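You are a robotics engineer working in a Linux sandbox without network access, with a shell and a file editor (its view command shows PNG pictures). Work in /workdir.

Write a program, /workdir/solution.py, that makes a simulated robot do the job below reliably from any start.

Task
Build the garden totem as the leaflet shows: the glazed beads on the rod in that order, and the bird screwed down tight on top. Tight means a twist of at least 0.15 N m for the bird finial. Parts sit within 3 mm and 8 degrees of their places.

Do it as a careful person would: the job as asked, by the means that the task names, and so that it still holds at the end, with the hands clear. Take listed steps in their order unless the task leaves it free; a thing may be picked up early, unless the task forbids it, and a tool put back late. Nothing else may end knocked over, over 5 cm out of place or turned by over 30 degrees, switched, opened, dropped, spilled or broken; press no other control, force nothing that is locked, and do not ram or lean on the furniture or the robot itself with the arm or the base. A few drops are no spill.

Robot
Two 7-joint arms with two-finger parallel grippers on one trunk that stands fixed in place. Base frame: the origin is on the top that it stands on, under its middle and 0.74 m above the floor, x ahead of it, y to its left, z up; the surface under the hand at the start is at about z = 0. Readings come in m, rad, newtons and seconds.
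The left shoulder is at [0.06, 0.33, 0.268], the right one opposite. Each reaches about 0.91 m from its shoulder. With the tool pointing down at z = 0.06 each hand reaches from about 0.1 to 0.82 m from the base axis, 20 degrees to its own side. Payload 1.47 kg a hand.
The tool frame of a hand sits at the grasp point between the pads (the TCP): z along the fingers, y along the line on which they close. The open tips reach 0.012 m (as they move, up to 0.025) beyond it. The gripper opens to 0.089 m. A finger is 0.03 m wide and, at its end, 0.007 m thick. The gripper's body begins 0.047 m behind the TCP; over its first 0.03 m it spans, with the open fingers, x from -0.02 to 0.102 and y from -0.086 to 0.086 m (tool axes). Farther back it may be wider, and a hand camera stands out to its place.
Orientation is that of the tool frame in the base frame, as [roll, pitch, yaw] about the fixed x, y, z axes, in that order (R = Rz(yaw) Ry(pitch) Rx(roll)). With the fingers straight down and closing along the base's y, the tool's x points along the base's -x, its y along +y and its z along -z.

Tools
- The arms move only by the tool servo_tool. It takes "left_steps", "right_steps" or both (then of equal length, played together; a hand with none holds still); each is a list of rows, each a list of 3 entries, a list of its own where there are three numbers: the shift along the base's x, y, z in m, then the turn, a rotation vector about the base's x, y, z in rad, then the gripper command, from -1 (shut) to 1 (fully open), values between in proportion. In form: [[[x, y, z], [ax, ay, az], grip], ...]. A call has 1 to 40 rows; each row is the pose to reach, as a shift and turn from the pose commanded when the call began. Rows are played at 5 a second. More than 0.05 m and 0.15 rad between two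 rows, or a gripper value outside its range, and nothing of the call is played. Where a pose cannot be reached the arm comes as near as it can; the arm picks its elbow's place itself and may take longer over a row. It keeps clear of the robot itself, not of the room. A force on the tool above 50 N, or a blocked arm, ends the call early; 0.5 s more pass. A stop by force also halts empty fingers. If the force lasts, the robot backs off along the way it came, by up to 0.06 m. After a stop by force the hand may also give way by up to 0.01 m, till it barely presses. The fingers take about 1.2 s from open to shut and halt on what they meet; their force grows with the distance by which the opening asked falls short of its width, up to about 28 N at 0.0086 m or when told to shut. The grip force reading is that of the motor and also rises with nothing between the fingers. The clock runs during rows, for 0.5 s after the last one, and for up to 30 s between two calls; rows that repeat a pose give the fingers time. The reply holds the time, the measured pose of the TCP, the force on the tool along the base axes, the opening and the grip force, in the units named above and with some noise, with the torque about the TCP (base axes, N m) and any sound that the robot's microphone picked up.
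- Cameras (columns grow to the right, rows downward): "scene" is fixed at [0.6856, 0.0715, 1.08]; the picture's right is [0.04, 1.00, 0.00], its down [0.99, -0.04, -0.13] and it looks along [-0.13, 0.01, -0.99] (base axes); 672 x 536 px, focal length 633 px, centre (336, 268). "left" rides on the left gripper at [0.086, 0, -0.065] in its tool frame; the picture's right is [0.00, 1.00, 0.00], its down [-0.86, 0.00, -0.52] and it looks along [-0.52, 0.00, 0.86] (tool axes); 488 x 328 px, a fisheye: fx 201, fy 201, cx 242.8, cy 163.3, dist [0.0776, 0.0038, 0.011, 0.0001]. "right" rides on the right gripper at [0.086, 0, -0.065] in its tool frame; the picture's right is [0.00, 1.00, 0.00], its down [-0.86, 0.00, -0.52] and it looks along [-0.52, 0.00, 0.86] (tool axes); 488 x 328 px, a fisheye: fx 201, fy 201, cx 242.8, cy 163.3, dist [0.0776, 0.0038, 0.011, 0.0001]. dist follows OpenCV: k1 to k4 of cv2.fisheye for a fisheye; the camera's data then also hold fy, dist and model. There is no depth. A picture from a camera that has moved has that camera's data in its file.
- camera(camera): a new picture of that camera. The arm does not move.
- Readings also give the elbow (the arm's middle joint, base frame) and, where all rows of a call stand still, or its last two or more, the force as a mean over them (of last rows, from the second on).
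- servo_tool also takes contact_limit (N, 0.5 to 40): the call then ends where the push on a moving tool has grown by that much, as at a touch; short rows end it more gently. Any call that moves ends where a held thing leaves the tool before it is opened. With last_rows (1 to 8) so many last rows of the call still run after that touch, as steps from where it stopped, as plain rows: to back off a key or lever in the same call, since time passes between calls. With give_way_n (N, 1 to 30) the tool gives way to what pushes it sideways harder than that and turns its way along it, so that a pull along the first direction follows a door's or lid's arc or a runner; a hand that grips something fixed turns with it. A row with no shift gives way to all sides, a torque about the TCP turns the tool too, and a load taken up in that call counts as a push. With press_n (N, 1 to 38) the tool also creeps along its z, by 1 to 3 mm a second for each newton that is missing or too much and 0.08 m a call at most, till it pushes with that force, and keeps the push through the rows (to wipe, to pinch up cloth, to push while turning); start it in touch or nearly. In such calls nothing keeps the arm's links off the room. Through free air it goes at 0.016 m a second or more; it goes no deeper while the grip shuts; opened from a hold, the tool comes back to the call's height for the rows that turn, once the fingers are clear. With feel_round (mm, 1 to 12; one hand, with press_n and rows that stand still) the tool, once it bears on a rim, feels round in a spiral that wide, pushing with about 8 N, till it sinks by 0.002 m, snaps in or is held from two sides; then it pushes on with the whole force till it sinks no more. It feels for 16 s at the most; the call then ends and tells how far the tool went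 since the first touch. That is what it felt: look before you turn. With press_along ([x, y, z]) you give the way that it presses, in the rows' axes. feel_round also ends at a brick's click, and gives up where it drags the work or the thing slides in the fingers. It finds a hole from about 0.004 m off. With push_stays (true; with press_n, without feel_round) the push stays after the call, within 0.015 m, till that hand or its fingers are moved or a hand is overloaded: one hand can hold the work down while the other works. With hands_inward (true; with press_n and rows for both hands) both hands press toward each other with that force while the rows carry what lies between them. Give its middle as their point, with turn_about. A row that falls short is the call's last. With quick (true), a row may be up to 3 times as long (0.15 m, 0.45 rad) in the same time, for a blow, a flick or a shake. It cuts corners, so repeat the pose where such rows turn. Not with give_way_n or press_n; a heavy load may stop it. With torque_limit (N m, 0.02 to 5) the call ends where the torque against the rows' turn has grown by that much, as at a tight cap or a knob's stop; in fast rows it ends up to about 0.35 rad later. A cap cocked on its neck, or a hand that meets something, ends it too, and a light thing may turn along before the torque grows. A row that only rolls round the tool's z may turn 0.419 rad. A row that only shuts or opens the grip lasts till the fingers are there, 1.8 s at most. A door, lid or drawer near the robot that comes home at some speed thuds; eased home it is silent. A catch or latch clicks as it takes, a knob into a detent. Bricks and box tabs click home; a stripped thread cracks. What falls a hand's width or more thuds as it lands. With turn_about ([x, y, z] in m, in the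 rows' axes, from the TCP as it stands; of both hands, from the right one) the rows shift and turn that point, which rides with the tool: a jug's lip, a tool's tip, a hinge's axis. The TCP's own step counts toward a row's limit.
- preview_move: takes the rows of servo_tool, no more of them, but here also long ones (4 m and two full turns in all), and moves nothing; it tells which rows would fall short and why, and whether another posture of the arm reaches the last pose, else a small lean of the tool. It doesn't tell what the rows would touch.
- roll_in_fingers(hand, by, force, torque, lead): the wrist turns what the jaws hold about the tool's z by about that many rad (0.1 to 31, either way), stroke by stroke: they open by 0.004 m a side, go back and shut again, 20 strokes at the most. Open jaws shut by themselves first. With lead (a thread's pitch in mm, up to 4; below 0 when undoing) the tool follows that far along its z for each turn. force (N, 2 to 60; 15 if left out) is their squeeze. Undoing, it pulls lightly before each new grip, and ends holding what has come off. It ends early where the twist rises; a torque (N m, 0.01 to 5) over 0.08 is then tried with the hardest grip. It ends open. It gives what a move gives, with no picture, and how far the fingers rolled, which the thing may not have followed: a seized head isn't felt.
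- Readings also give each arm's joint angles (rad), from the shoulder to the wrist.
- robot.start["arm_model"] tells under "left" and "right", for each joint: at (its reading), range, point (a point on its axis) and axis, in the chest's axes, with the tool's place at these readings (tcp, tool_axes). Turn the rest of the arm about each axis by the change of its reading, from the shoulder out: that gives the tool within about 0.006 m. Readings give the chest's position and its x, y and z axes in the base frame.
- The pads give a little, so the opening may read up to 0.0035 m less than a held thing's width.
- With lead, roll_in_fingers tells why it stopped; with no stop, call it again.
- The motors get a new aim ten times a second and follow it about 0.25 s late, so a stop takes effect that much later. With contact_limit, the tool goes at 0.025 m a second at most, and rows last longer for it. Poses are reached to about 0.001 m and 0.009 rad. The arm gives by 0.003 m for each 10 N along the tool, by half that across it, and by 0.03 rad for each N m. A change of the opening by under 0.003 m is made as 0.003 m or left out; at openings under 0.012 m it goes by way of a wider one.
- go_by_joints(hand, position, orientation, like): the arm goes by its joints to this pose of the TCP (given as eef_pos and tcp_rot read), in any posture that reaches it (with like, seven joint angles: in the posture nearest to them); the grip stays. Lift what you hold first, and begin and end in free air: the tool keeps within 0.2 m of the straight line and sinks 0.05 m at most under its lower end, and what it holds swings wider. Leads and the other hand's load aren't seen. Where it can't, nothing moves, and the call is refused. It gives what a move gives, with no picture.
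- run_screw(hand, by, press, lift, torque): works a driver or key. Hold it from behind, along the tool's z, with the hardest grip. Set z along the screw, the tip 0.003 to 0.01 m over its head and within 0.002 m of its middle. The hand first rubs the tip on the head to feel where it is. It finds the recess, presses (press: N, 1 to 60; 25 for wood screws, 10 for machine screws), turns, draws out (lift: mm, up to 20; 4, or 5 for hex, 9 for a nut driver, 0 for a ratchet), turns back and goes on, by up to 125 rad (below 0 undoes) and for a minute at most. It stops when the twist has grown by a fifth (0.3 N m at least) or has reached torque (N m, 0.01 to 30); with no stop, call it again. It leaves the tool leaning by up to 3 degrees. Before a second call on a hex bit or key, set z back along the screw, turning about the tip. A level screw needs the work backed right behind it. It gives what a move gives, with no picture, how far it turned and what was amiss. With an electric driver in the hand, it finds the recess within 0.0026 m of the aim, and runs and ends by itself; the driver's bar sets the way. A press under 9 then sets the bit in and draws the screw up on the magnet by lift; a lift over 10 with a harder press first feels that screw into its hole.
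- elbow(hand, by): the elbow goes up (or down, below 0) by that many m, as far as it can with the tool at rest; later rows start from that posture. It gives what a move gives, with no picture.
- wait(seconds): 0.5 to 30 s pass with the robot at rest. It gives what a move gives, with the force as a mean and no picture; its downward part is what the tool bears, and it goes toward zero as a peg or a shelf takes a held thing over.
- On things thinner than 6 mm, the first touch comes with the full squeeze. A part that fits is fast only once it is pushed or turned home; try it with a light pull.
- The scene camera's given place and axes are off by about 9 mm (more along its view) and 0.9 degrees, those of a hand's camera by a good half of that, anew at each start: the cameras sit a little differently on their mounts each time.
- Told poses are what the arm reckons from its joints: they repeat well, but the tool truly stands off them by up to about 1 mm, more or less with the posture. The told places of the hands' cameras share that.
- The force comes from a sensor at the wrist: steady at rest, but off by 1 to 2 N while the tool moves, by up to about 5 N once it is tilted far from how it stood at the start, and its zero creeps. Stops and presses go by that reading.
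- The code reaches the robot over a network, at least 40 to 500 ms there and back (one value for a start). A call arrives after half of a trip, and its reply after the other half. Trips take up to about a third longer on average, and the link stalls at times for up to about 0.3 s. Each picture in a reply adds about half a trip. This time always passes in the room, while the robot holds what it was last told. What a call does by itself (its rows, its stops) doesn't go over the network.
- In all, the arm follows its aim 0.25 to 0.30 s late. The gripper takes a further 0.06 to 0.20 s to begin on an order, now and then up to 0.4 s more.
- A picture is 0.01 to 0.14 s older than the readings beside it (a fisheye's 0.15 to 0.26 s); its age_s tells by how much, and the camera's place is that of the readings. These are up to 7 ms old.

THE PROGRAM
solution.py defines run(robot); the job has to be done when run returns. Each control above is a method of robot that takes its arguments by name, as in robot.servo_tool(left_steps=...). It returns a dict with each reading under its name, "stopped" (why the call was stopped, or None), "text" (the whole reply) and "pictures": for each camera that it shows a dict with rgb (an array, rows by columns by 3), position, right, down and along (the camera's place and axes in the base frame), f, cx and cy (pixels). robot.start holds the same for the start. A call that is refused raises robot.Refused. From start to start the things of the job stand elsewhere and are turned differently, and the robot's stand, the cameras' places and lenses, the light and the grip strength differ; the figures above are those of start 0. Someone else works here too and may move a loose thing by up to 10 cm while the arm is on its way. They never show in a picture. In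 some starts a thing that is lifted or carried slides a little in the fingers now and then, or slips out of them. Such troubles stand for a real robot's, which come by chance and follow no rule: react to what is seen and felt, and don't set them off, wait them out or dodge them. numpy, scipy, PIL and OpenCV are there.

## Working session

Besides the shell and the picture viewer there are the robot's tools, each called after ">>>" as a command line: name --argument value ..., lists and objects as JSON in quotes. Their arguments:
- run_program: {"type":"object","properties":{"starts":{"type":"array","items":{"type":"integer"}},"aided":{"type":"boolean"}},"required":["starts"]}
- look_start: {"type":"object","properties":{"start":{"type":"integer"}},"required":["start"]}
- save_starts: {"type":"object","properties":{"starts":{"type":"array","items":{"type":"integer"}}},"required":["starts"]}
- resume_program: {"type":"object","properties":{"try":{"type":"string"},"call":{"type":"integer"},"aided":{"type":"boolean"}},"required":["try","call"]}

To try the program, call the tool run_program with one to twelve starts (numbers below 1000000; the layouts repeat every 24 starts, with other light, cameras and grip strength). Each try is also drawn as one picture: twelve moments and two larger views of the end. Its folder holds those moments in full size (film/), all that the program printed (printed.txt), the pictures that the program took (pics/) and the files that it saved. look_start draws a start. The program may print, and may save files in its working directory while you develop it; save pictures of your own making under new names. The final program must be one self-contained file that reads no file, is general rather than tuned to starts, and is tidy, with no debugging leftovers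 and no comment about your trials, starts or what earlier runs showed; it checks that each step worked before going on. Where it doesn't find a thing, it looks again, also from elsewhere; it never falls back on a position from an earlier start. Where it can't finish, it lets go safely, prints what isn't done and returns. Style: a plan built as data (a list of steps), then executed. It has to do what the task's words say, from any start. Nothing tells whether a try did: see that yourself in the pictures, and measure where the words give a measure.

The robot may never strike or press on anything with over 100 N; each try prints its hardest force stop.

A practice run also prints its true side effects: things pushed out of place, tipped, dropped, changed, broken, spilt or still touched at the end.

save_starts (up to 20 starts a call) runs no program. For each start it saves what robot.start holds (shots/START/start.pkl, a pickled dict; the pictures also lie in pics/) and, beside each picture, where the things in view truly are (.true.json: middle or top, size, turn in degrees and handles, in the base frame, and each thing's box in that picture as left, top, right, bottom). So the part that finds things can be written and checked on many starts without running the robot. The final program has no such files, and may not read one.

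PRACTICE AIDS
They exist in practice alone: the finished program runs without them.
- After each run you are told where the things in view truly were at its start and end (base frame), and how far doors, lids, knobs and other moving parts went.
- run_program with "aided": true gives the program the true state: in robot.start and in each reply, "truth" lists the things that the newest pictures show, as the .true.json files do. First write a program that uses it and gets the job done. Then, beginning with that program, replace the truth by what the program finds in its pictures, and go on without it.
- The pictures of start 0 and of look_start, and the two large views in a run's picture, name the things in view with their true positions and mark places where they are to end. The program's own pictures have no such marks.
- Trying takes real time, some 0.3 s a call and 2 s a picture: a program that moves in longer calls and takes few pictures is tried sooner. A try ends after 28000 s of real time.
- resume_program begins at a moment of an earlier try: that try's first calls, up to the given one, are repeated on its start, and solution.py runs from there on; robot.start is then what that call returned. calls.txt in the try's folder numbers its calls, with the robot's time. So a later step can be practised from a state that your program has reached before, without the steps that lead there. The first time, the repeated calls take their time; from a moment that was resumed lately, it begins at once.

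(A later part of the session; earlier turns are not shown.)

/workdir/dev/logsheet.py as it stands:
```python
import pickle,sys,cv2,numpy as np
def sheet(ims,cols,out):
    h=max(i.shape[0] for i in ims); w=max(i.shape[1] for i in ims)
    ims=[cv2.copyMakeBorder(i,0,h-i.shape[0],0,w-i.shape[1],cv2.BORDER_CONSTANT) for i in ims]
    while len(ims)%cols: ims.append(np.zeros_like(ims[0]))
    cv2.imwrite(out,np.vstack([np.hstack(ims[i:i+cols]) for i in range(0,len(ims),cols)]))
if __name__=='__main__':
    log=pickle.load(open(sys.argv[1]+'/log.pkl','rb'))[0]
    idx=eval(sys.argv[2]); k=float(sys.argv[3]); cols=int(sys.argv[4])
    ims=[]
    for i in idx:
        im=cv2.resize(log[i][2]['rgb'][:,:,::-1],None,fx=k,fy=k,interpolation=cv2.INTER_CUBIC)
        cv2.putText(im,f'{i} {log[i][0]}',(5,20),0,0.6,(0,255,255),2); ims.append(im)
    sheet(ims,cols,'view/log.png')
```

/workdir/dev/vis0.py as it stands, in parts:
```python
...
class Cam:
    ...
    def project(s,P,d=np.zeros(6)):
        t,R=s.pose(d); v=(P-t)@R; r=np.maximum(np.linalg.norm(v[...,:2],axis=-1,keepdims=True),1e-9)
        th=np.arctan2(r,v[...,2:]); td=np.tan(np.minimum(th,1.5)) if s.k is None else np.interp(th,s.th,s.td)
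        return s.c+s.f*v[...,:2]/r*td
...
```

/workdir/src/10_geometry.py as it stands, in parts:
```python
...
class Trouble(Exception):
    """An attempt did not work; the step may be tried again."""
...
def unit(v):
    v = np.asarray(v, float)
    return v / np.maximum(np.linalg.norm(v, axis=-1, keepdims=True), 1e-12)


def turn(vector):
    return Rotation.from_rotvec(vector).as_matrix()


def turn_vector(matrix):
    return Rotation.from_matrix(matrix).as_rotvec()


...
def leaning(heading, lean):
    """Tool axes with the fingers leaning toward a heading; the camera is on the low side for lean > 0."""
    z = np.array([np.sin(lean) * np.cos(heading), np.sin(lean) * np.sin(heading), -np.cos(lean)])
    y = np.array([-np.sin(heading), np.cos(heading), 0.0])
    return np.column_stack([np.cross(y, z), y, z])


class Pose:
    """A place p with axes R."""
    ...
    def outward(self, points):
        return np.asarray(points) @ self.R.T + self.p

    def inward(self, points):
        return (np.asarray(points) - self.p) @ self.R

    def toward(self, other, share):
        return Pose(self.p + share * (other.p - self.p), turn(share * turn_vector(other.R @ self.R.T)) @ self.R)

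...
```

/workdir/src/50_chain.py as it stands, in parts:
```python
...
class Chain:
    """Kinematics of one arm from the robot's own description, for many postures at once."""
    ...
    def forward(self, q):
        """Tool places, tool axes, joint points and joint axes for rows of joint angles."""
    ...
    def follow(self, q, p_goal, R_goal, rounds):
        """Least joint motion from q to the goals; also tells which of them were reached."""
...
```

```bash
cd /workdir; cat > src/20_things.py <<'E'


# ---------------------------------------------------------------- the things of the job

class Shape:
    """A thing as a union of convex solids, and its glaze as an OpenCV hue band with a least saturation."""

    def __init__(self, solids, glaze, height, radius):
        self.solids, self.glaze, self.height, self.radius = solids, glaze, height, radius


def turned(rings):
    """A convex solid of revolution from (height, radius) pairs in mm."""
    return np.zeros(3), np.eye(3), np.array(rings) * MM


def ellipsoid(x, z, pitch, half_axes):
    return np.array([x, 0, z]) * MM, turn([0, -np.radians(pitch), 0]) @ np.diag(half_axes) * MM, None


def bead(rings, glaze):
    return Shape([turned(rings)], glaze, 2 * rings[-1][0] * MM, max(r for _, r in rings) * MM)


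SHAPES = {
    "drum": bead([(-19, 25), (-12, 27.5), (12, 27.5), (19, 25)], (100, 122, 90)),
    "disc": bead([(-8, 26), (-3, 29.5), (3, 29.5), (8, 26)], None),
    "ball": bead([(-20, 13), (-14, 20), (-5, 24), (5, 24), (14, 20), (20, 13)], (5, 13, 170)),
    "fluted": bead([(-9, 24), (-4, 27), (4, 27), (9, 24)], (32, 70, 70)),
    "cone": bead([(-16.5, 24), (-12, 25), (0, 20), (16.5, 11)], (172, 4, 140)),
    "barrel": bead([(-13, 14), (-5, 18), (5, 18), (13, 14)], (18, 30, 170)),
    "lozenge": bead([(-17, 11), (0, 25), (17, 11)], (124, 150, 80)),
    "bird": Shape([turned([(-27, 13.5), (-25.5, 14.5), (-15, 14.5), (-13.5, 13.5)]),
                   ellipsoid(-0.9, 0.8, 14.4, [23.7, 12.6, 14]),
                   ellipsoid(14, 18, 0, [9.3, 9.3, 9.3]),
                   ellipsoid(-24, 4.5, -30, [13, 6.5, 3.5])], (76, 98, 80), 0.054, 0.035),
}
BOARD = np.array([0.31, 0.14, 0.012])       # half length, half width, height
FOOT_RADIUS, FOOT_TOP = 0.075, 0.042
ROD_RADIUS, ROD_TOP = 0.004, 0.228
LEAFLET = np.array([0.21, 0.0965, 0.265])   # half width, half depth, height; it faces its own +y
E
cat > src/40_room.py <<'E'


# ---------------------------------------------------------------- what is where

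def cylinder_gap(points, radius, low, high):
    """Distance from points to a cylinder about the z axis; negative inside."""
    side = np.hypot(points[..., 0], points[..., 1]) - radius
    end = np.maximum(low - points[..., 2], points[..., 2] - high)
    return np.hypot(np.maximum(side, 0), np.maximum(end, 0)) + np.minimum(np.maximum(side, end), 0)


class Room:
    """The places of all things, as far as they are known."""

    def __init__(self):
        self.board = self.foot = self.leaflet = None
        self.loose = {}
        self.stack = []

    def stack_top(self):
        return FOOT_TOP + sum(SHAPES[name].height for name in self.stack)

    def support(self, p):
        """Height of the surface under a point."""
        return BOARD[2] if (np.abs(self.board.inward(p)[:2]) < BOARD[:2]).all() else 0.0

    def ground_gap(self, points):
        """Distance to the table and the board."""
        over = np.abs(self.board.inward(points)) - BOARD - [2 * MM, 2 * MM, 0]
        board = np.linalg.norm(np.maximum(over, 0), axis=-1) + np.minimum(over.max(-1), 0)
        return np.minimum(points[..., 2], board)

    def totem_gap(self, points):
        local = points - [self.foot.p[0], self.foot.p[1], 0]
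        gap = np.minimum(cylinder_gap(local, FOOT_RADIUS + MM, 0, FOOT_TOP),
                         cylinder_gap(local, ROD_RADIUS, 0, ROD_TOP))
        level = FOOT_TOP
        for name in self.stack:
            level += SHAPES[name].height
            gap = np.minimum(gap, cylinder_gap(local, SHAPES[name].radius, 0, level))
        return gap

    def things_gap(self, points, skip=None):
        """Distance to the leaflet and the loose parts, less an allowance for how well they are known."""
        u, v, w = np.moveaxis(self.leaflet.inward(points), -1, 0)
        face = unit([LEAFLET[2], 2 * LEAFLET[1]])
        gap = np.maximum.reduce([np.abs(u) - LEAFLET[0], -v - LEAFLET[1], w - LEAFLET[2], v - LEAFLET[1],
                                 (v - LEAFLET[1]) * face[0] + w * face[1]]) - 8 * MM
        for name, pose in self.loose.items():
            if name != skip:
                shape, local = SHAPES[name], pose.inward(points)
                gap = np.minimum(gap, cylinder_gap(local, shape.radius, -shape.height / 2, shape.height / 2) - 3 * MM)
        return gap
E
cat > src/60_arm.py <<'E'


# ---------------------------------------------------------------- one arm

OPEN = 0.0888
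TRAVEL_ROOM = 0.02


def finger_tip(gap):
    """How far the finger tips reach beyond the TCP at an opening."""
    return np.sqrt(0.055 ** 2 - (gap / 2 - 0.009) ** 2) - 0.030


def grid(xs, ys, zs):
    return np.stack(np.meshgrid(xs, ys, zs), -1).reshape(-1, 3)


def finger_points(gap):
    """Points on both fingers, in tool axes."""
    tip, across = finger_tip(gap), [-0.015, 0.0, 0.015]
    one = np.vstack([grid(across, [0, 0.007], [0]), grid(across[::2], [0, 0.008], [-0.014]),
                     grid(across[::2], [0, 0.014], [-0.024]), grid(across[::2], [0.02], [-0.04]),
                     grid(across, [0.034], [-0.058])]) + [0, gap / 2, tip]
    return np.vstack([one, one * [1, -1, 1]])


HAND_POINTS = np.vstack([grid([-0.02, 0.02], [-0.05, -0.025, 0, 0.025, 0.05], [-0.047, -0.077]),
                         grid([-0.02, 0.02], [-0.07, 0.07], [-0.075]),
                         grid([-0.0375, 0.0375], [-0.02, 0, 0.02], [-0.105, -0.15]),
                         grid([0.05], [-0.02, 0.02], [-0.075]),
                         grid([0.074, 0.102], [-0.02, 0, 0.02], [-0.052]),
                         grid([0.118], [-0.02, 0, 0.02], [-0.085])])
# Balls that cover the links: from joint point, to joint point, share of the way, radius.
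LINK_BALLS = np.array([(0, 2, 0.0, 0.11), (0, 2, 0.35, 0.11), (0, 2, 0.7, 0.09), (3, 4, 0.0, 0.11), (3, 4, 0.25, 0.11),
                       (3, 4, 0.5, 0.085), (3, 4, 0.75, 0.09), (3, 4, 1.0, 0.085), (5, 6, 0.5, 0.07),
                       (5, 6, 1.0, 0.05)])
POST_RADIUS, COLUMN_RADIUS = 0.08, 0.068


class Arm:
    """Motion of one arm, with checks of its way against the room and the robot itself."""

    def __init__(self, robot, name, room, readings):
        self.robot, self.name, self.room, self.readings = robot, name, room, readings
        self.chain = Chain(robot.start["arm_model"][name], np.array(robot.start["chest position"]))
        self.other = None
        self.grip = 1.0
        self.load = None

    def reading(self, key):
        return np.array(self.readings[f"{self.name}_{key}"])

    @property
    def q(self):
        return self.reading("joint angles")

    @property
    def pose(self):
        return Pose(self.reading("eef_pos"), Rotation.from_euler("xyz", self.reading("tcp_rot")).as_matrix())

    @property
    def gap(self):
        return float(self.reading("finger_gap"))

    def call(self, tool, **arguments):
        try:
            reply = getattr(self.robot, tool)(**arguments)
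        except self.robot.Refused as refusal:
            raise Trouble(f"{tool} was refused: {refusal}")
        self.readings.update(reply)
        return reply

    # ---- checking postures and ways

    def balls(self, q):
        """Tool places and axes, and the middles of the link balls."""
        p, R, points, _ = self.chain.forward(q)
        a, b = points[:, LINK_BALLS[:, 0].astype(int)], points[:, LINK_BALLS[:, 1].astype(int)]
        return p, R, a + LINK_BALLS[:, 2, None] * (b - a)

    def body_gap(self, points):
        """Distance to the robot's post, the arms' columns and the other arm."""
        p, R, balls = self.other.balls(self.other.q[None])
        centres = np.vstack([balls[0], Pose(p[0], R[0]).outward([[0, 0, -0.04], [0.06, 0, -0.09]])])
        radii = np.r_[LINK_BALLS[:, 3], 0.09, 0.06]
        gap = (np.linalg.norm(points[..., None, :] - centres, axis=-1) - radii).min(-1)
        gap = np.minimum(gap, cylinder_gap(points, POST_RADIUS, 0, 1))
        return np.minimum(gap, cylinder_gap(points - self.other.chain.shoulder * [1, 1, 0], COLUMN_RADIUS, 0, 0.3))

    def link_room(self, q):
        """Least distance of the links from everything else."""
        balls, room = self.balls(q)[2], self.room
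        moving, radii = balls[:, 1:], LINK_BALLS[1:, 3]
        gap = np.minimum.reduce([room.ground_gap(moving), room.totem_gap(moving), room.things_gap(moving),
                                 self.body_gap(moving) + 0.02]) - radii
        own = cylinder_gap(balls[:, -3:] - self.chain.shoulder * [1, 1, 0], COLUMN_RADIUS, 0, 0.32)
        return np.minimum(gap.min(1), (own - LINK_BALLS[-3:, 3] + 0.02).min(1))

    def hand_room(self, p, R, gaps, skip=None):
        """Least distance of the hand from the ground and totem, and from everything else."""
        local = np.vstack([HAND_POINTS] + [finger_points(gap) for gap in gaps])
        points = p[:, None] + local @ R.transpose(0, 2, 1)
        own = cylinder_gap(points - self.chain.shoulder * [1, 1, 0], COLUMN_RADIUS, 0, 0.32)
        return (np.minimum(self.room.ground_gap(points), self.room.totem_gap(points)).min(1),
                np.minimum(self.room.things_gap(points, skip), own).min(1))

    def free_room(self, q):
        """Least distance of the whole arm, with what it holds, from everything else."""
        p, R, _ = self.balls(q)
        gap = np.minimum.reduce([self.link_room(q), *self.hand_room(p, R, [self.gap], self.load)])
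        hand = p[:, None] + np.array([[0, 0, -0.03], [0.06, 0, -0.09]]) @ R.transpose(0, 2, 1)
        gap = np.minimum(gap, self.body_gap(hand).min(1) - 0.07)
        gap = np.minimum(gap, self.room.totem_gap(hand[:, 0]) - 0.03)
        if self.load:
            held = p + 0.012 * R[:, :, 2]
            around = [self.room.ground_gap(held), self.room.totem_gap(held), self.room.things_gap(held, self.load)]
            gap = np.minimum(gap, np.minimum.reduce(around) - 0.03)
        return gap

    def best_postures(self, ways):
        """For each way (a list of tool poses joined by straight lines) the best first posture and its cost."""
        first, owner = self.chain.postures([way[0] for way in ways], self.q)
        costs, postures = np.full(len(ways), np.inf), np.zeros((len(ways), 7))
        if not len(first):
            return costs, postures
        q, good = first, np.ones(len(first), bool)
        spare, room, moved = self.chain.spare(q), self.link_room(q), np.zeros(len(q))
        for k in range(1, len(ways[0])):
            for share in (0.33, 0.67, 1.0):
                poses = [way[k - 1].toward(way[k], share) for way in ways]
                after, reached = self.chain.follow(q, np.array([pose.p for pose in poses])[owner],
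                                                   np.array([pose.R for pose in poses])[owner], 4)
                moved += np.abs(after - q).max(1)
                q, good = after, good & reached
                spare, room = np.minimum(spare, self.chain.spare(q)), np.minimum(room, self.link_room(q))
        cost = (0.15 * np.linalg.norm(first - self.q, axis=1) + 0.6 * moved
                + 4 * np.maximum(0.5 - spare, 0) + 25 * np.maximum(0.05 - room, 0))
        cost[~good | (spare < 0.08) | (room < 0)] = np.inf
        for k in np.argsort(-cost):
            costs[owner[k]], postures[owner[k]] = cost[k], first[k]
        return costs, postures

    def legs_clear(self, starts, ends, ease):
        """Which moves by joints stay clear, and close enough to the straight line for the robot to accept them."""
        share = np.linspace(0, 1, 24)
        q = starts[:, None] + share[:, None] * (ends - starts)[:, None]
        p = self.chain.forward(q.reshape(-1, 7))[0].reshape(len(q), -1, 3)
        line = p[:, :1] + share[:, None] * (p[:, -1:] - p[:, :1])
        good = (np.linalg.norm(p - line, axis=-1).max(1) < 0.17)
        good &= p[..., 2].min(1) > np.minimum(p[:, 0, 2], p[:, -1, 2]) - 0.04
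        if good.any():
            room = self.free_room(q[good].reshape(-1, 7)).reshape(good.sum(), -1)
            gone = np.linalg.norm(p[good][:, :, None] - ease[0], axis=-1)
            good[good] = (room >= np.minimum(TRAVEL_ROOM, (ease[1] + 0.15 * gone).min(-1))).all(1)
        return good

    def route(self, goal):
        """Postures that lead from the present one to the goal through free air."""
        ends = np.array([self.q, goal])
        ease = self.chain.forward(ends)[0], self.free_room(ends) - 4 * MM
        if self.legs_clear(ends[:1], ends[1:], ease)[0]:
            return [goal]
        random = np.random.default_rng(0)
        for stops in (1, 1, 2, 2, 3, 3, 4):
            share = np.arange(1, stops + 1)[:, None] / (stops + 1)
            q = (ends[0] + share * (ends[1] - ends[0]) + random.normal(0, 0.25, (80, 1, 7))).reshape(-1, 7)
            p, R, _, _ = self.chain.forward(q)
            straight = np.tile(ease[0][0] + share * (ease[0][1] - ease[0][0]), (80, 1))
            p = straight + random.normal(0, 0.07, p.shape) * [1, 1, 0]
            p[:, 2] += random.uniform(0, 1, len(p)) * np.maximum(0.40 - p[:, 2], 0.05)
            q, reached = self.chain.follow(q, p, R, 10)
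            fit = (reached & (self.chain.spare(q) > 0.1)).reshape(80, stops).all(1)
            ways = np.concatenate([np.tile(ends[0], (80, 1, 1)), q.reshape(80, stops, 7),
                                   np.tile(ends[1], (80, 1, 1))], 1)[fit]
            ways = ways[np.argsort(np.linalg.norm(np.diff(ways, axis=1), axis=-1).sum(1))]
            for k in range(stops + 1):
                if len(ways):
                    ways = ways[self.legs_clear(ways[:, k], ways[:, k + 1], ease)]
            if len(ways):
                return list(ways[0, 1:])
        raise Trouble("no clear way for the arm")

    # ---- moving

    def travel(self, goal):
        """Go by joints to a posture."""
        for q in self.route(goal):
            p, R, _, _ = self.chain.forward(q[None])
            reply = self.call("go_by_joints", hand=self.name, position=p[0].tolist(),
                              orientation=Rotation.from_matrix(R[0]).as_euler("xyz").tolist(), like=q.tolist())
            if reply["stopped"]:
                raise Trouble(f"the arm was stopped on its way: {reply['stopped']}")

    def slide(self, *poses, step=0.03, rest=2, **limits):
        """Move the tool in straight lines through the poses; tells why it was stopped, if it was."""
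        start = last = self.pose
        rows = []
        for pose in poses:
            count = max(np.linalg.norm(pose.p - last.p) / step,
                        np.linalg.norm(turn_vector(pose.R @ last.R.T)) / 0.12, 1)
            for share in np.linspace(0, 1, int(np.ceil(count)) + 1)[1:]:
                between = last.toward(pose, share)
                rows.append([(between.p - start.p).tolist(), turn_vector(between.R @ start.R.T).tolist(), self.grip])
            last = pose
        return self.play(rows + rows[-1:] * rest, **limits)

    def play(self, rows, **limits):
        return self.call("servo_tool", **{f"{self.name}_steps": rows}, **limits)["stopped"]

    def rest(self, rows=3):
        self.play([[[0, 0, 0], [0, 0, 0], self.grip]] * rows)

    def set_gap(self, gap):
        self.grip = float(np.clip(2 * gap / OPEN - 1, -1, 1))
        self.rest()
E
cat > dev/devtools.py <<'E'


import pickle, time
TRUE_NAMES={'ribbed drum bead':'drum','disc bead':'disc','ball bead':'ball','fluted bead':'fluted','cone bead':'cone','barrel bead':'barrel','lozenge bead':'lozenge','bird finial':'bird','totem foot':'foot','totem ware board':'board','garden totem leaflet':'leaflet'}
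np.set_printoptions(precision=4,suppress=True,linewidth=170)
class Spy:
    "wraps the robot, logs everything"
    def __init__(s,robot,verbose=True):
        s.r=robot; s.start=robot.start; s.Refused=robot.Refused; s.log=[]; s.truth={}; s.last=dict(robot.start); s.tag=''; s.n=0; s.verbose=verbose; s.calls=[]
        s.note(robot.start)
    def note(s,rep):
        for t in rep.get('truth') or []: s.truth[TRUE_NAMES.get(t['name'],t['name'])]=t
        s.last.update({k:v for k,v in rep.items() if k not in('pictures','truth','arm_model')})
        for c,p in rep.get('pictures',{}).items():
            s.log.append((s.tag,c,p,{k:v for k,v in s.last.items() if k not in('pictures','truth','arm_model')},dict(s.truth)))
            if s.verbose: print(f'   [{s.n}] pic {len(s.log)-1} {c} {s.tag}')
    def __getattr__(s,name):
        f=getattr(s.r,name)
        def g(**k):
            s.n+=1
            try: rep=f(**k)
            except s.r.Refused as e:
                print(f'   [{s.n}] {name} REFUSED {e}'); raise
            s.note(rep)
            h=k.get('hand') or ('left' if 'left_steps' in k else 'right' if 'right_steps' in k else None)
            s.calls.append((s.n,name,k,{a:b for a,b in rep.items() if a not in('pictures','truth')}))
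            if h and s.verbose and h+'_eef_pos' in rep:
                extra=[l for l in rep['text'].split('\n') if not l.startswith(('t:','left_','right_','chest','left joints','right joints'))]
                print(f"   [{s.n}] {name[:5]} {h[0]} t={rep['t']} p={rep[h+'_eef_pos']} F={rep[h+'_contact_force']} T={rep[h+'_ft_torque']} gap={rep[h+'_finger_gap']} g={rep[h+'_grip_force']}",
                      np.round(rep[h+'_joint angles'],2) if name=='go_by_joints' else '', ('dq=%.2f'%np.abs(np.array(rep[h+'_joint angles'])-k['like']).max()) if 'like' in k else '', ' | '.join(extra))
            return rep
        return g
    def save(s):
        for e in s.log: e[2]['rgb']=np.asarray(e[2]['rgb'])
        pickle.dump((s.log,s.truth,s.calls,{k:v for k,v in s.start.items() if k!='pictures'}),open('log.pkl','wb'))
def true_room(T,room=None):
    room=room or Room()
    Z=lambda d:turn([0,0,np.radians(d)])
    room.board=Pose(T['board']['centre'][:2]+[0],Z(T['board']['yaw']))
    room.foot=Pose(T['foot']['centre'][:2]+[0])
    room.leaflet=Pose(T['leaflet']['centre'][:2]+[0],Z(T['leaflet']['yaw']+180))
    for n in SHAPES:
        if n in T: room.loose[n]=Pose(T[n]['centre'])
    return room
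def dev_arms(spy,room):
    rd=dict(spy.start); A={h:Arm(spy,h,room,rd) for h in('left','right')}
    A['left'].other=A['right']; A['right'].other=A['left']; return A
E
cat > dev/exp_calib.py <<'E'
CAM=np.array([0.086,0,-0.065]); ALONG=np.array([-0.517,0,0.856])
def look(A,target,heading,lean,dist):
    R=leaning(heading,lean); pose=Pose(np.array(target)-R@(CAM+ALONG*dist),R)
    c,q=A.best_postures([[pose]])
    if not np.isfinite(c[0]) or A.free_room(q)[0]<0.015: return False
    try: A.travel(q[0])
    except Trouble as e: print('trouble',e); return False
    A.rest(3); A.robot.camera(camera=A.name); return True
def run(robot):
    spy=Spy(robot)
    try:
        T=spy.truth; room=true_room(T); arms=dev_arms(spy,room)
        rng=np.random.default_rng(1)
        for h,s in(('left',1),('right',-1)):
            c,q=arms[h].best_postures([[Pose([0.33,s*0.5,0.33],leaning(s*1.0,0))]]); arms[h].travel(q[0])
        for h,s in(('left',1),('right',-1)):
            A=arms[h]; home=A.q
            names=[n for n in room.loose if room.loose[n].p[1]*s>room.foot.p[1]*s]+['foot']
            for n in names:
                spy.tag=n; got=0
                h0=rng.uniform(0,6.28)
                for k in range(10):
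                    if n=='foot': ok=look(A,room.foot.p+[0,0,rng.uniform(0.13,0.2)],h0+k*1.3,rng.uniform(-0.3,0.6),rng.uniform(0.16,0.22))
                    else: ok=look(A,room.loose[n].p+rng.normal(0,0.012,3),h0+k*1.3,rng.uniform(-0.7,0.45),rng.uniform(0.14,0.17))
                    got+=ok
                    if got==4: break
            A.travel(home)
    finally: spy.save()
E
cat > dev/mk.sh <<'E'
#!/bin/bash
# mk.sh tail...: build solution.py from src plus dev tails
cd /workdir; cat src/*.py "$@" > solution.py; python3 -m py_compile solution.py
E
chmod +x dev/mk.sh; dev/mk.sh dev/devtools.py dev/exp_calib.py
```

```text
(no output)
```

>>> run_program --starts '[1,7,23]' --aided true

```text
start 1: the program ran to its end; ended at 224 s after 119 calls; force stops 0; side effects: none; picture: runs/005_start1/film.png
truly, at the start (base frame, m): ribbed drum bead middle [0.413, 0.119, 0.031], turned 1.0 degrees; disc bead middle [0.473, -0.263, 0.02], turned -179.0 degrees; ball bead middle [0.572, -0.274, 0.032], turned 88.0 degrees; fluted bead middle [0.516, 0.31, 0.017], turned -151.0 degrees; cone bead middle [0.517, 0.174, 0.029], turned -89.0 degrees; barrel bead middle [0.501, 0.104, 0.025], turned -41.0 degrees; bird finial middle [0.407, 0.252, 0.026], turned -137.0 degrees; lozenge bead middle [0.385, -0.255, 0.029], turned 90.0 degrees; totem foot middle [0.435, -0.01, 0.12], turned 90.0 degrees; totem ware board middle [0.455, -0.01, 0.006], turned 90.0 degrees; garden totem leaflet middle [0.174, -0.04, 0.133], turned 86.0 degrees
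truly, at the end (base frame, m): ribbed drum bead middle [0.413, 0.119, 0.031], turned 1.0 degrees; disc bead middle [0.473, -0.263, 0.02], turned -179.0 degrees; ball bead middle [0.572, -0.274, 0.032], turned 88.0 degrees; fluted bead middle [0.516, 0.31, 0.017], turned -151.0 degrees; cone bead middle [0.517, 0.174, 0.029], turned -89.0 degrees; barrel bead middle [0.501, 0.104, 0.025], turned -41.0 degrees; bird finial middle [0.407, 0.252, 0.026], turned -137.0 degrees; lozenge bead middle [0.385, -0.255, 0.029], turned 90.0 degrees
 -1.92  2.13 -0.55  0.78 -1.18] dq=0.03 
   [97] servo r t=184.4 p=[0.5555, -0.3046, 0.0791] F=[0.1, 0.2, 0.1] T=[-0.06, 0.04, 0.04] gap=0.0888 g=0.0   
   [98] pic 30 right ball
   [99] go_by r t=187.8 p=[0.5159, -0.2246, 0.1562] F=[-0.1, 0.3, 0.3] T=[-0.06, 0.01, 0.04] gap=0.0888 g=0.1 [ 1.94 -0.81 -1.65  2.07 -0.5   1.1   0.24] dq=0.02 
   [100] go_by r t=189.6 p=[0.3993, -0.2615, 0.0763] F=[0.2, 0.3, 0.5] T=[-0.06, 0.03, 0.04] gap=0.0888 g=0.0 [ 1.85 -0.59 -1.74  2.36 -0.38  1.06  0.91] dq=0.02 
   [101] servo r t=191.0 p=[0.3997, -0.2611, 0.0767] F=[0.2, 0.3, 0.5] T=[-0.06, 0.03, 0.04] gap=0.0888 g=0.1   
   [102] pic 31 right lozenge
   [103] go_by r t=193.6 p=[0.4817, -0.2785, 0.2218] F=[0.3, -0.2, -0.2] T=[0.0, 0.04, 0.09] gap=0.0888 g=0.0 [ 1.17 -0.97 -1.26  2.58 -0.46  0.58  0.28] dq=0.05 
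   [104] go_by r t=195.1 p=[0.3526, -0.272, 0.1014] F=[0.0, 0.2, 0.0] T=[-0.03, 0.02, 0.03] gap=0.0888 g=0.0 [ 0.91 -0.84 -1.1   2.96 -0.91  0.63 -0.16] dq=0.01 
   [105] servo r t=196.6 p=[0.3527, -0.2719, 0.1023] F=[-0.1, 0.1, 0.0] T=[-0.01, 0.0, 0.02] gap=0.0888 g=0.0   
   [106] pic 32 right lozenge
   [107] go_by r t=199.4 p=[0.384, -0.2716, 0.0913] F=[0.0, 0.1, 0.1] T=[0.0, 0.0, 0.0] gap=0.0888 g=0.1 [ 1.32 -0.54 -1.19  2.68 -0.74  0.83 -1.39] dq=0.04 
   [108] servo r t=200.8 p=[0.3838, -0.2717, 0.0912] F=[-0.1, 0.0, 0.1] T=[0.02, -0.01, 0.0] gap=0.0888 g=0.0   
   [109] pic 33 right lozenge
   [110] go_by r t=203.7 p=[0.3787, -0.2631, 0.1099] F=[-0.2, -0.1, 0.0] T=[0.01, -0.03, 0.0] gap=0.0888 g=0.1 [ 1.28 -0.64 -1.11  2.69 -0.75  0.9  -2.64] dq=0.02 
   [111] servo r t=205.1 p=[0.3788, -0.2635, 0.1099] F=[-0.1, 0.1, 0.0] T=[-0.01, -0.01, -0.01] gap=0.0888 g=0.0   
   [112] pic 34 right lozenge
   [113] go_by r t=207.7 p=[0.3659, -0.0238, 0.2864] F=[-0.2, 0.1, -0.4] T=[0.0, -0.05, 0.01] gap=0.0888 g=0.1 [ 1.9  -0.6  -0.82  2.31 -0.84  1.13 -1.9 ] dq=0.06 
   [114] servo r t=209.2 p=[0.3663, -0.0243, 0.2861] F=[-0.2, 0.0, -0.3] T=[0.01, -0.04, 0.02] gap=0.0888 g=0.0   
   [115] pic 35 right foot
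   [116] go_by r t=215.6 p=[0.4333, -0.0371, 0.2526] F=[0.0, 0.0, 0.2] T=[-0.03, 0.02, 0.03] gap=0.0888 g=0.0 [ 1.92 -0.48 -1.22  2.19 -0.28  0.91  2.48] dq=0.11 
   [117] servo r t=217.0 p=[0.4332, -0.0372, 0.2525] F=[-0.1, 0.1, 0.2] T=[-0.05, 0.0, 0.02] gap=0.0888 g=0.0   
   [118] pic 36 right foot
   [119] go_by r t=223.6 p=[0.3311, -0.4994, 0.3296] F=[-0.1, 0.2, 0.1] T=[-0.02, 0.0, -0.01] gap=0.0888 g=0.0 [ 0.73 -0.96 -0.78  2.2  -0.62  1.71 -2.02] dq=0.02

start 7: the program crashed; ended at 218 s after 122 calls; force stops 0; side effects: none; picture: runs/005_start7/film.png
truly, at the start (base frame, m): ribbed drum bead middle [0.613, 0.266, 0.026], turned -57.0 degrees; disc bead middle [0.585, -0.085, 0.02], turned -114.0 degrees; ball bead middle [0.331, -0.029, 0.032], turned 102.0 degrees; fluted bead middle [0.55, 0.061, 0.021], turned 92.0 degrees; cone bead middle [0.58, 0.385, 0.029], turned -87.0 degrees; barrel bead middle [0.524, -0.25, 0.017], turned 166.0 degrees; bird finial middle [0.394, 0.384, 0.026], turned 174.0 degrees; totem foot middle [0.435, 0.09, 0.12], turned 90.0 degrees; totem ware board middle [0.455, 0.09, 0.006], turned 90.0 degrees; lozenge bead middle [0.385, -0.155, 0.029], turned 90.0 degrees; garden totem leaflet middle [0.187, 0.012, 0.133], turned 89.0 degrees
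truly, at the end (base frame, m): ribbed drum bead middle [0.613, 0.266, 0.026], turned -57.0 degrees; disc bead middle [0.585, -0.085, 0.02], turned -114.0 degrees; ball bead middle [0.331, -0.029, 0.032], turned 102.0 degrees; fluted bead middle [0.55, 0.061, 0.021], turned 92.0 degrees; cone bead middle [0.58, 0.385, 0.029], turned -87.0 degrees; barrel bead middle [0.524, -0.25, 0.017], turned 166.0 degrees; bird finial middle [0.394, 0.384, 0.026], turned 174.0 degrees; totem foot middle [0.435, 0.09, 0.12], turned 90.0 degrees; totem ware board middle [0.455, 0.09, 0.006], turned 90.0 degrees; garden totem leaflet middle [0.187, 0.012, 0.133], turned 89.0 degrees; lozenge bead middle [0.385, -0.155, 0.029], turned 90.0 degrees
g=0.0 [ 1.44 -0.09 -0.9   2.57 -0.12  0.62  2.58] dq=0.10 
   [106] servo r t=191.0 p=[0.3808, -0.1331, 0.0843] F=[-0.2, -0.1, 0.5] T=[0.0, -0.03, 0.0] gap=0.0887 g=0.1   
   [107] pic 33 right lozenge
   [108] go_by r t=193.5 p=[0.397, -0.1624, 0.0982] F=[0.1, 0.3, 0.4] T=[-0.04, 0.01, -0.01] gap=0.0887 g=0.0 [ 1.84 -0.41 -1.42  2.51 -0.49  0.8   1.45] dq=0.07 
   [109] servo r t=194.8 p=[0.3973, -0.1623, 0.0985] F=[0.0, 0.2, 0.7] T=[-0.03, 0.0, 0.0] gap=0.0887 g=0.1   
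   [110] pic 34 right lozenge
trouble no clear way for the arm
   [111] go_by r t=200.7 p=[0.2829, -0.0886, 0.2611] F=[-0.1, -0.3, 0.9] T=[0.01, 0.03, 0.0] gap=0.0887 g=0.1 [ 1.13 -0.88 -0.15  2.78 -0.49  0.88  2.4 ] dq=0.07 
   [112] go_by r t=201.9 p=[0.2847, -0.0329, 0.2332] F=[-0.3, -0.6, 0.9] T=[0.05, 0.05, 0.06] gap=0.0887 g=0.0 [ 0.99 -0.59  0.16  2.72 -0.7   0.74  2.46] dq=0.02 
   [113] go_by r t=203.4 p=[0.4107, 0.0634, 0.2806] F=[-1.2, -0.8, 0.6] T=[0.07, -0.07, 0.06] gap=0.0887 g=0.0 [ 0.48 -0.13  0.5   2.21 -0.76  0.71  2.01] dq=0.01 
   [114] go_by r t=205.9 p=[0.4194, 0.0811, 0.2616] F=[-0.5, -0.6, 0.8] T=[0.06, -0.05, 0.01] gap=0.0887 g=0.0 [-0.11  0.14  1.04  1.92 -0.28  0.95  0.57] dq=0.02 
   [115] servo r t=207.2 p=[0.4193, 0.081, 0.2614] F=[-0.4, -0.3, 0.8] T=[0.02, -0.03, 0.0] gap=0.0887 g=0.0   
   [116] pic 35 right foot
   [117] go_by r t=211.2 p=[0.4118, 0.0912, 0.2652] F=[-0.5, 0.1, 0.8] T=[-0.02, -0.05, 0.0] gap=0.0887 g=0.0 [-0.09  0.45  1.21  1.67 -0.51  1.3  -1.87] dq=0.01 
   [118] servo r t=212.5 p=[0.412, 0.091, 0.265] F=[-0.3, -0.1, 0.7] T=[0.01, -0.02, 0.01] gap=0.0887 g=0.1   
   [119] pic 36 right foot
   [120] go_by r t=216.4 p=[0.4366, 0.0911, 0.266] F=[-0.2, 0.0, 0.6] T=[-0.02, -0.01, 0.0] gap=0.0887 g=0.1 [-0.09  0.5   1.19  1.62 -0.51  1.28  0.47] dq=0.01 
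   [121] servo r t=217.7 p=[0.4365, 0.091, 0.266] F=[-0.2, 0.1, 0.6] T=[-0.02, -0.02, -0.01] gap=0.0887 g=0.1   
   [122] pic 37 right foot
Traceback (most recent call last):
  File "solution.py", line 528, in run
    A.travel(home)
    ~~~~~~~~^^^^^^
  File "solution.py", line 426, in travel
    for q in self.route(goal):
             ~~~~~~~~~~^^^^^^
  File "solution.py", line 420, in route
    raise Trouble("no clear way for the arm")
<run_path>.Trouble: no clear way for the arm

start 23: the program ran to its end; ended at 190 s after 111 calls; force stops 0; side effects: none; picture: runs/005_start23/film.png
truly, at the start (base frame, m): ribbed drum bead middle [0.523, 0.234, 0.031], turned 94.0 degrees; disc bead middle [0.534, -0.338, 0.015], turned 17.0 degrees; ball bead middle [0.322, -0.154, 0.032], turned -63.0 degrees; fluted bead middle [0.298, 0.248, 0.016], turned -24.0 degrees; cone bead middle [0.607, -0.014, 0.025], turned 145.0 degrees; barrel bead middle [0.287, -0.05, 0.017], turned -77.0 degrees; bird finial middle [0.624, 0.222, 0.014], turned 65.0 degrees; lozenge bead middle [0.385, -0.255, 0.029], turned 90.0 degrees; garden totem leaflet middle [0.168, -0.023, 0.133], turned 92.0 degrees; totem foot middle [0.435, -0.01, 0.12], turned 90.0 degrees; totem ware board middle [0.455, -0.01, 0.006], turned 90.0 degrees
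truly, at the end (base frame, m): ribbed drum bead middle [0.445, 0.222, 0.031], turned 71.0 degrees; disc bead middle [0.534, -0.338, 0.015], turned 17.0 degrees; ball bead middle [0.322, -0.154, 0.032], turned -63.0 degrees; fluted bead middle [0.298, 0.248, 0.016], turned -24.0 degrees; cone bead middle [0.607, -0.014, 0.025], turned 145.0 degrees; barrel bead middle [0.287, -0.05, 0.017], turned -77.0 degrees; bird finial middle [0.624, 0.222, 0.014], turned 65.0 degrees; lozenge bead middle [0.385, -0.255, 0.029], turned 90.0 degrees
g=0.1 [ 2.38 -1.   -2.04  2.07 -0.75  0.3  -0.58] dq=0.00 
   [89] servo r t=149.6 p=[0.5929, -0.0767, 0.0745] F=[0.1, 0.0, 0.2] T=[-0.01, 0.01, 0.01] gap=0.0889 g=0.0   
   [90] pic 27 right cone
   [91] go_by r t=151.7 p=[0.5989, -0.1958, 0.2192] F=[0.3, 0.4, 0.0] T=[-0.04, 0.04, 0.01] gap=0.0889 g=0.1 [ 1.81 -0.91 -1.61  2.22 -0.44  0.44 -1.04] dq=0.01 
   [92] go_by r t=153.4 p=[0.3939, -0.2911, 0.0972] F=[0.7, 0.3, 0.3] T=[-0.04, 0.08, 0.06] gap=0.0889 g=0.1 [ 1.46 -1.02 -1.61  2.42 -0.52  1.12 -1.69] dq=0.01 
   [93] servo r t=154.6 p=[0.394, -0.2912, 0.0972] F=[0.6, 0.3, 0.1] T=[-0.03, 0.07, 0.05] gap=0.0889 g=0.1   
   [94] pic 28 right lozenge
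   [95] go_by r t=156.7 p=[0.3844, -0.2652, 0.0985] F=[0.2, 0.3, 0.2] T=[-0.03, 0.03, 0.0] gap=0.0889 g=0.0 [ 1.18 -0.64 -1.1   2.79 -0.92  0.71 -2.48] dq=0.02 
   [96] servo r t=157.9 p=[0.3847, -0.2653, 0.0987] F=[0.4, 0.2, 0.5] T=[-0.02, 0.07, 0.0] gap=0.0889 g=0.0   
   [97] pic 29 right lozenge
   [98] go_by r t=164.3 p=[0.3871, -0.2424, 0.0869] F=[0.4, 0.5, 0.1] T=[-0.07, 0.05, 0.0] gap=0.0889 g=0.2 [ 1.47 -0.43 -1.22  2.64 -0.66  0.8   2.44] dq=0.09 
   [99] servo r t=165.6 p=[0.387, -0.2423, 0.0869] F=[0.3, 0.4, 0.2] T=[-0.06, 0.03, 0.01] gap=0.0889 g=0.1   
   [100] pic 30 right lozenge
   [101] go_by r t=168.4 p=[0.3831, -0.2629, 0.0849] F=[0.4, 0.6, 0.3] T=[-0.08, 0.04, 0.02] gap=0.0889 g=0.0 [ 1.61 -0.44 -1.48  2.51 -0.37  0.95  0.8 ] dq=0.05 
   [102] servo r t=169.6 p=[0.3829, -0.2628, 0.0848] F=[0.3, 0.1, 0.0] T=[-0.01, 0.04, 0.01] gap=0.0889 g=0.0   
   [103] pic 31 right lozenge
   [104] go_by r t=172.6 p=[0.4039, -0.1174, 0.2418] F=[0.3, 0.2, 0.2] T=[-0.04, 0.04, 0.01] gap=0.0889 g=0.0 [ 1.75 -0.9  -1.06  2.39 -0.71  1.1  -0.66] dq=0.05 
   [105] go_by r t=175.0 p=[0.4064, -0.0175, 0.261] F=[0.3, 0.2, 0.3] T=[-0.03, 0.06, 0.0] gap=0.0889 g=0.1 [ 1.93 -0.48 -0.99  2.26 -0.78  0.98 -2.07] dq=0.05 
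   [106] servo r t=176.2 p=[0.4064, -0.0178, 0.2608] F=[0.3, 0.4, 0.2] T=[-0.05, 0.05, -0.01] gap=0.0889 g=0.0   
   [107] pic 32 right foot
   [108] go_by r t=182.3 p=[0.4341, -0.0475, 0.2585] F=[0.3, 0.6, 0.2] T=[-0.09, 0.05, 0.03] gap=0.0889 g=0.1 [ 1.93 -0.73 -1.23  2.25 -0.44  0.89  2.5 ] dq=0.10 
   [109] servo r t=183.6 p=[0.4342, -0.0475, 0.2586] F=[0.2, 0.3, 0.5] T=[-0.07, 0.03, 0.02] gap=0.0889 g=0.0   
   [110] pic 33 right foot
   [111] go_by r t=189.6 p=[0.3302, -0.4997, 0.3307] F=[0.1, 0.5, 0.1] T=[-0.06, 0.01, 0.0] gap=0.0889 g=0.1 [ 0.73 -0.96 -0.77  2.2  -0.62  1.71 -2.02] dq=0.03
```

```bash
cd /workdir
python3 - <<'E'
import re
s=open('/workdir/dev/devtools.py').read()
s=s.replace("np.set_printoptions(precision=4","_LOG=open('log.txt','w'); _print=print\ndef vprint(*a): _print(*a,file=_LOG,flush=True)\ndef print(*a): _print(*a); vprint(*a)\nnp.set_printoptions(precision=4")
s=s.replace("if s.verbose: print(","if s.verbose: vprint(").replace("                print(f\"   [{s.n}]","                vprint(f\"   [{s.n}]")
open('/workdir/dev/devtools.py','w').write(s)
E
python3 - <<'E'
import sys,pickle,json,os; sys.path.insert(0,'/workdir/dev')
from vis0 import *
np.set_printoptions(precision=2,suppress=True,linewidth=170)
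rows={}
for s in range(40):
    if not os.path.exists(f'/workdir/shots/{s}/start.pkl'): continue
    d=pickle.load(open(f'/workdir/shots/{s}/start.pkl','rb'))
    for c in ['scene','left','right']:
        T={t['name']:t for t in json.load(open(f'/workdir/shots/{s}/pics/000_{c}.true.json'))['things']}
        if 'totem foot' not in T: continue
        cam=Cam(d['pictures'][c]); im=cv2.GaussianBlur(cam.rgb,(0,0),0.7).astype(float)+1
        def col(P):
            px=cam.project(np.array(P)).round().astype(int); ok=(px[:,0]>5)&(px[:,1]>5)&(px[:,0]<im.shape[1]-5)&(px[:,1]<im.shape[0]-5)
            if ok.sum()<3: return None
            v=np.log(im[px[ok,1],px[ok,0]]); return np.median(np.c_[v[:,0]-v[:,2],v[:,1]-(v[:,0]+v[:,2])/2,v[:,1]],0)
        a=np.linspace(0,6.28,24); ring=np.c_[np.cos(a),np.sin(a),0*a]
        f=np.array(T['totem foot']['centre'])*[1,1,0]
        b=col(f+ring*0.105+[0,0,0.012])
        if b is None: continue
        rows.setdefault((c=='scene','board'),[]).append(b)
        rows.setdefault((c=='scene','foot-b'),[]).append(col(f+ring*0.05+[0,0,0.042])-b if col(f+ring*0.05+[0,0,0.042]) is not None else np.full(3,np.nan))
        y=np.radians(T['totem ware board']['yaw']) if 'totem ware board' in T else None
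        if y is not None:
            e=np.array([np.cos(y),np.sin(y),0]); w=col([f+e*k for k in(-.4,-.38,-.36,-.35,.35,.36,.38,.4)])
            if w is not None: rows.setdefault((c=='scene','wood-b'),[]).append(w-b)
        for n,t in T.items():
            if 'bead' in n or 'bird' in n:
                bx=t['box']; cx,cy=(bx[0]+bx[2])/2,(bx[1]+bx[3])/2; r=min(bx[2]-bx[0],bx[3]-bx[1])*0.25
                px=(np.array([cx,cy])+ring[:,:2]*r).round().astype(int)
                if px.min()<0 or px[:,0].max()>=im.shape[1] or px[:,1].max()>=im.shape[0]: continue
                v=np.log(im[px[:,1],px[:,0]]); v=np.median(np.c_[v[:,0]-v[:,2],v[:,1]-(v[:,0]+v[:,2])/2,v[:,1]],0)
                rows.setdefault((c=='scene',n+'-b'),[]).append(v-b)
                h=cv2.cvtColor(cam.rgb[px[:,1],px[:,0]][None],cv2.COLOR_RGB2HSV)[0].astype(float); h[:,0]=(h[:,0]+20)%180-20
                rows.setdefault((c=='scene',n+' hsv'),[]).append(np.median(h,0))
for k in sorted(rows,key=lambda k:(k[1],k[0])):
    v=np.array(rows[k]); print(k[1][:22].ljust(22),'S' if k[0] else 'H',len(v),*[np.nanpercentile(v[:,i],[4,50,96]) for i in range(3)])
E
```

```text
Traceback (most recent call last):
  File "<stdin>", line 28, in <module>
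KeyError: 'box'
```

```bash
cd /workdir; python3 - <<'E'
import sys,pickle; sys.path.insert(0,'dev')
from vis0 import *
from logsheet import sheet
ims=[]
for run,names in [('005_start1',['disc','ball','barrel','cone']),('005_start23',['disc','barrel','fluted','drum']),('005_start7',['disc','barrel','foot','foot'])]:
    log=pickle.load(open(f'runs/{run}/log.pkl','rb'))[0]
    used=set()
    for n in names:
        for i,(tag,c,p,r,T) in [x for x in enumerate(log) if x[1][0]==n and x[0] not in used][:2]:
            used.add(i); cam=Cam(p); x,y=cam.project(np.array(T[n]['centre'])).astype(int); r=50 if n!='foot' else 150
            ims.append(cv2.resize(np.pad(cam.rgb,((r,r),(r,r),(0,0)))[y:y+2*r,x:x+2*r,::-1],(300,300),interpolation=cv2.INTER_CUBIC))
sheet(ims,6,'view/log.png')
E
```

```text
(no output)
```

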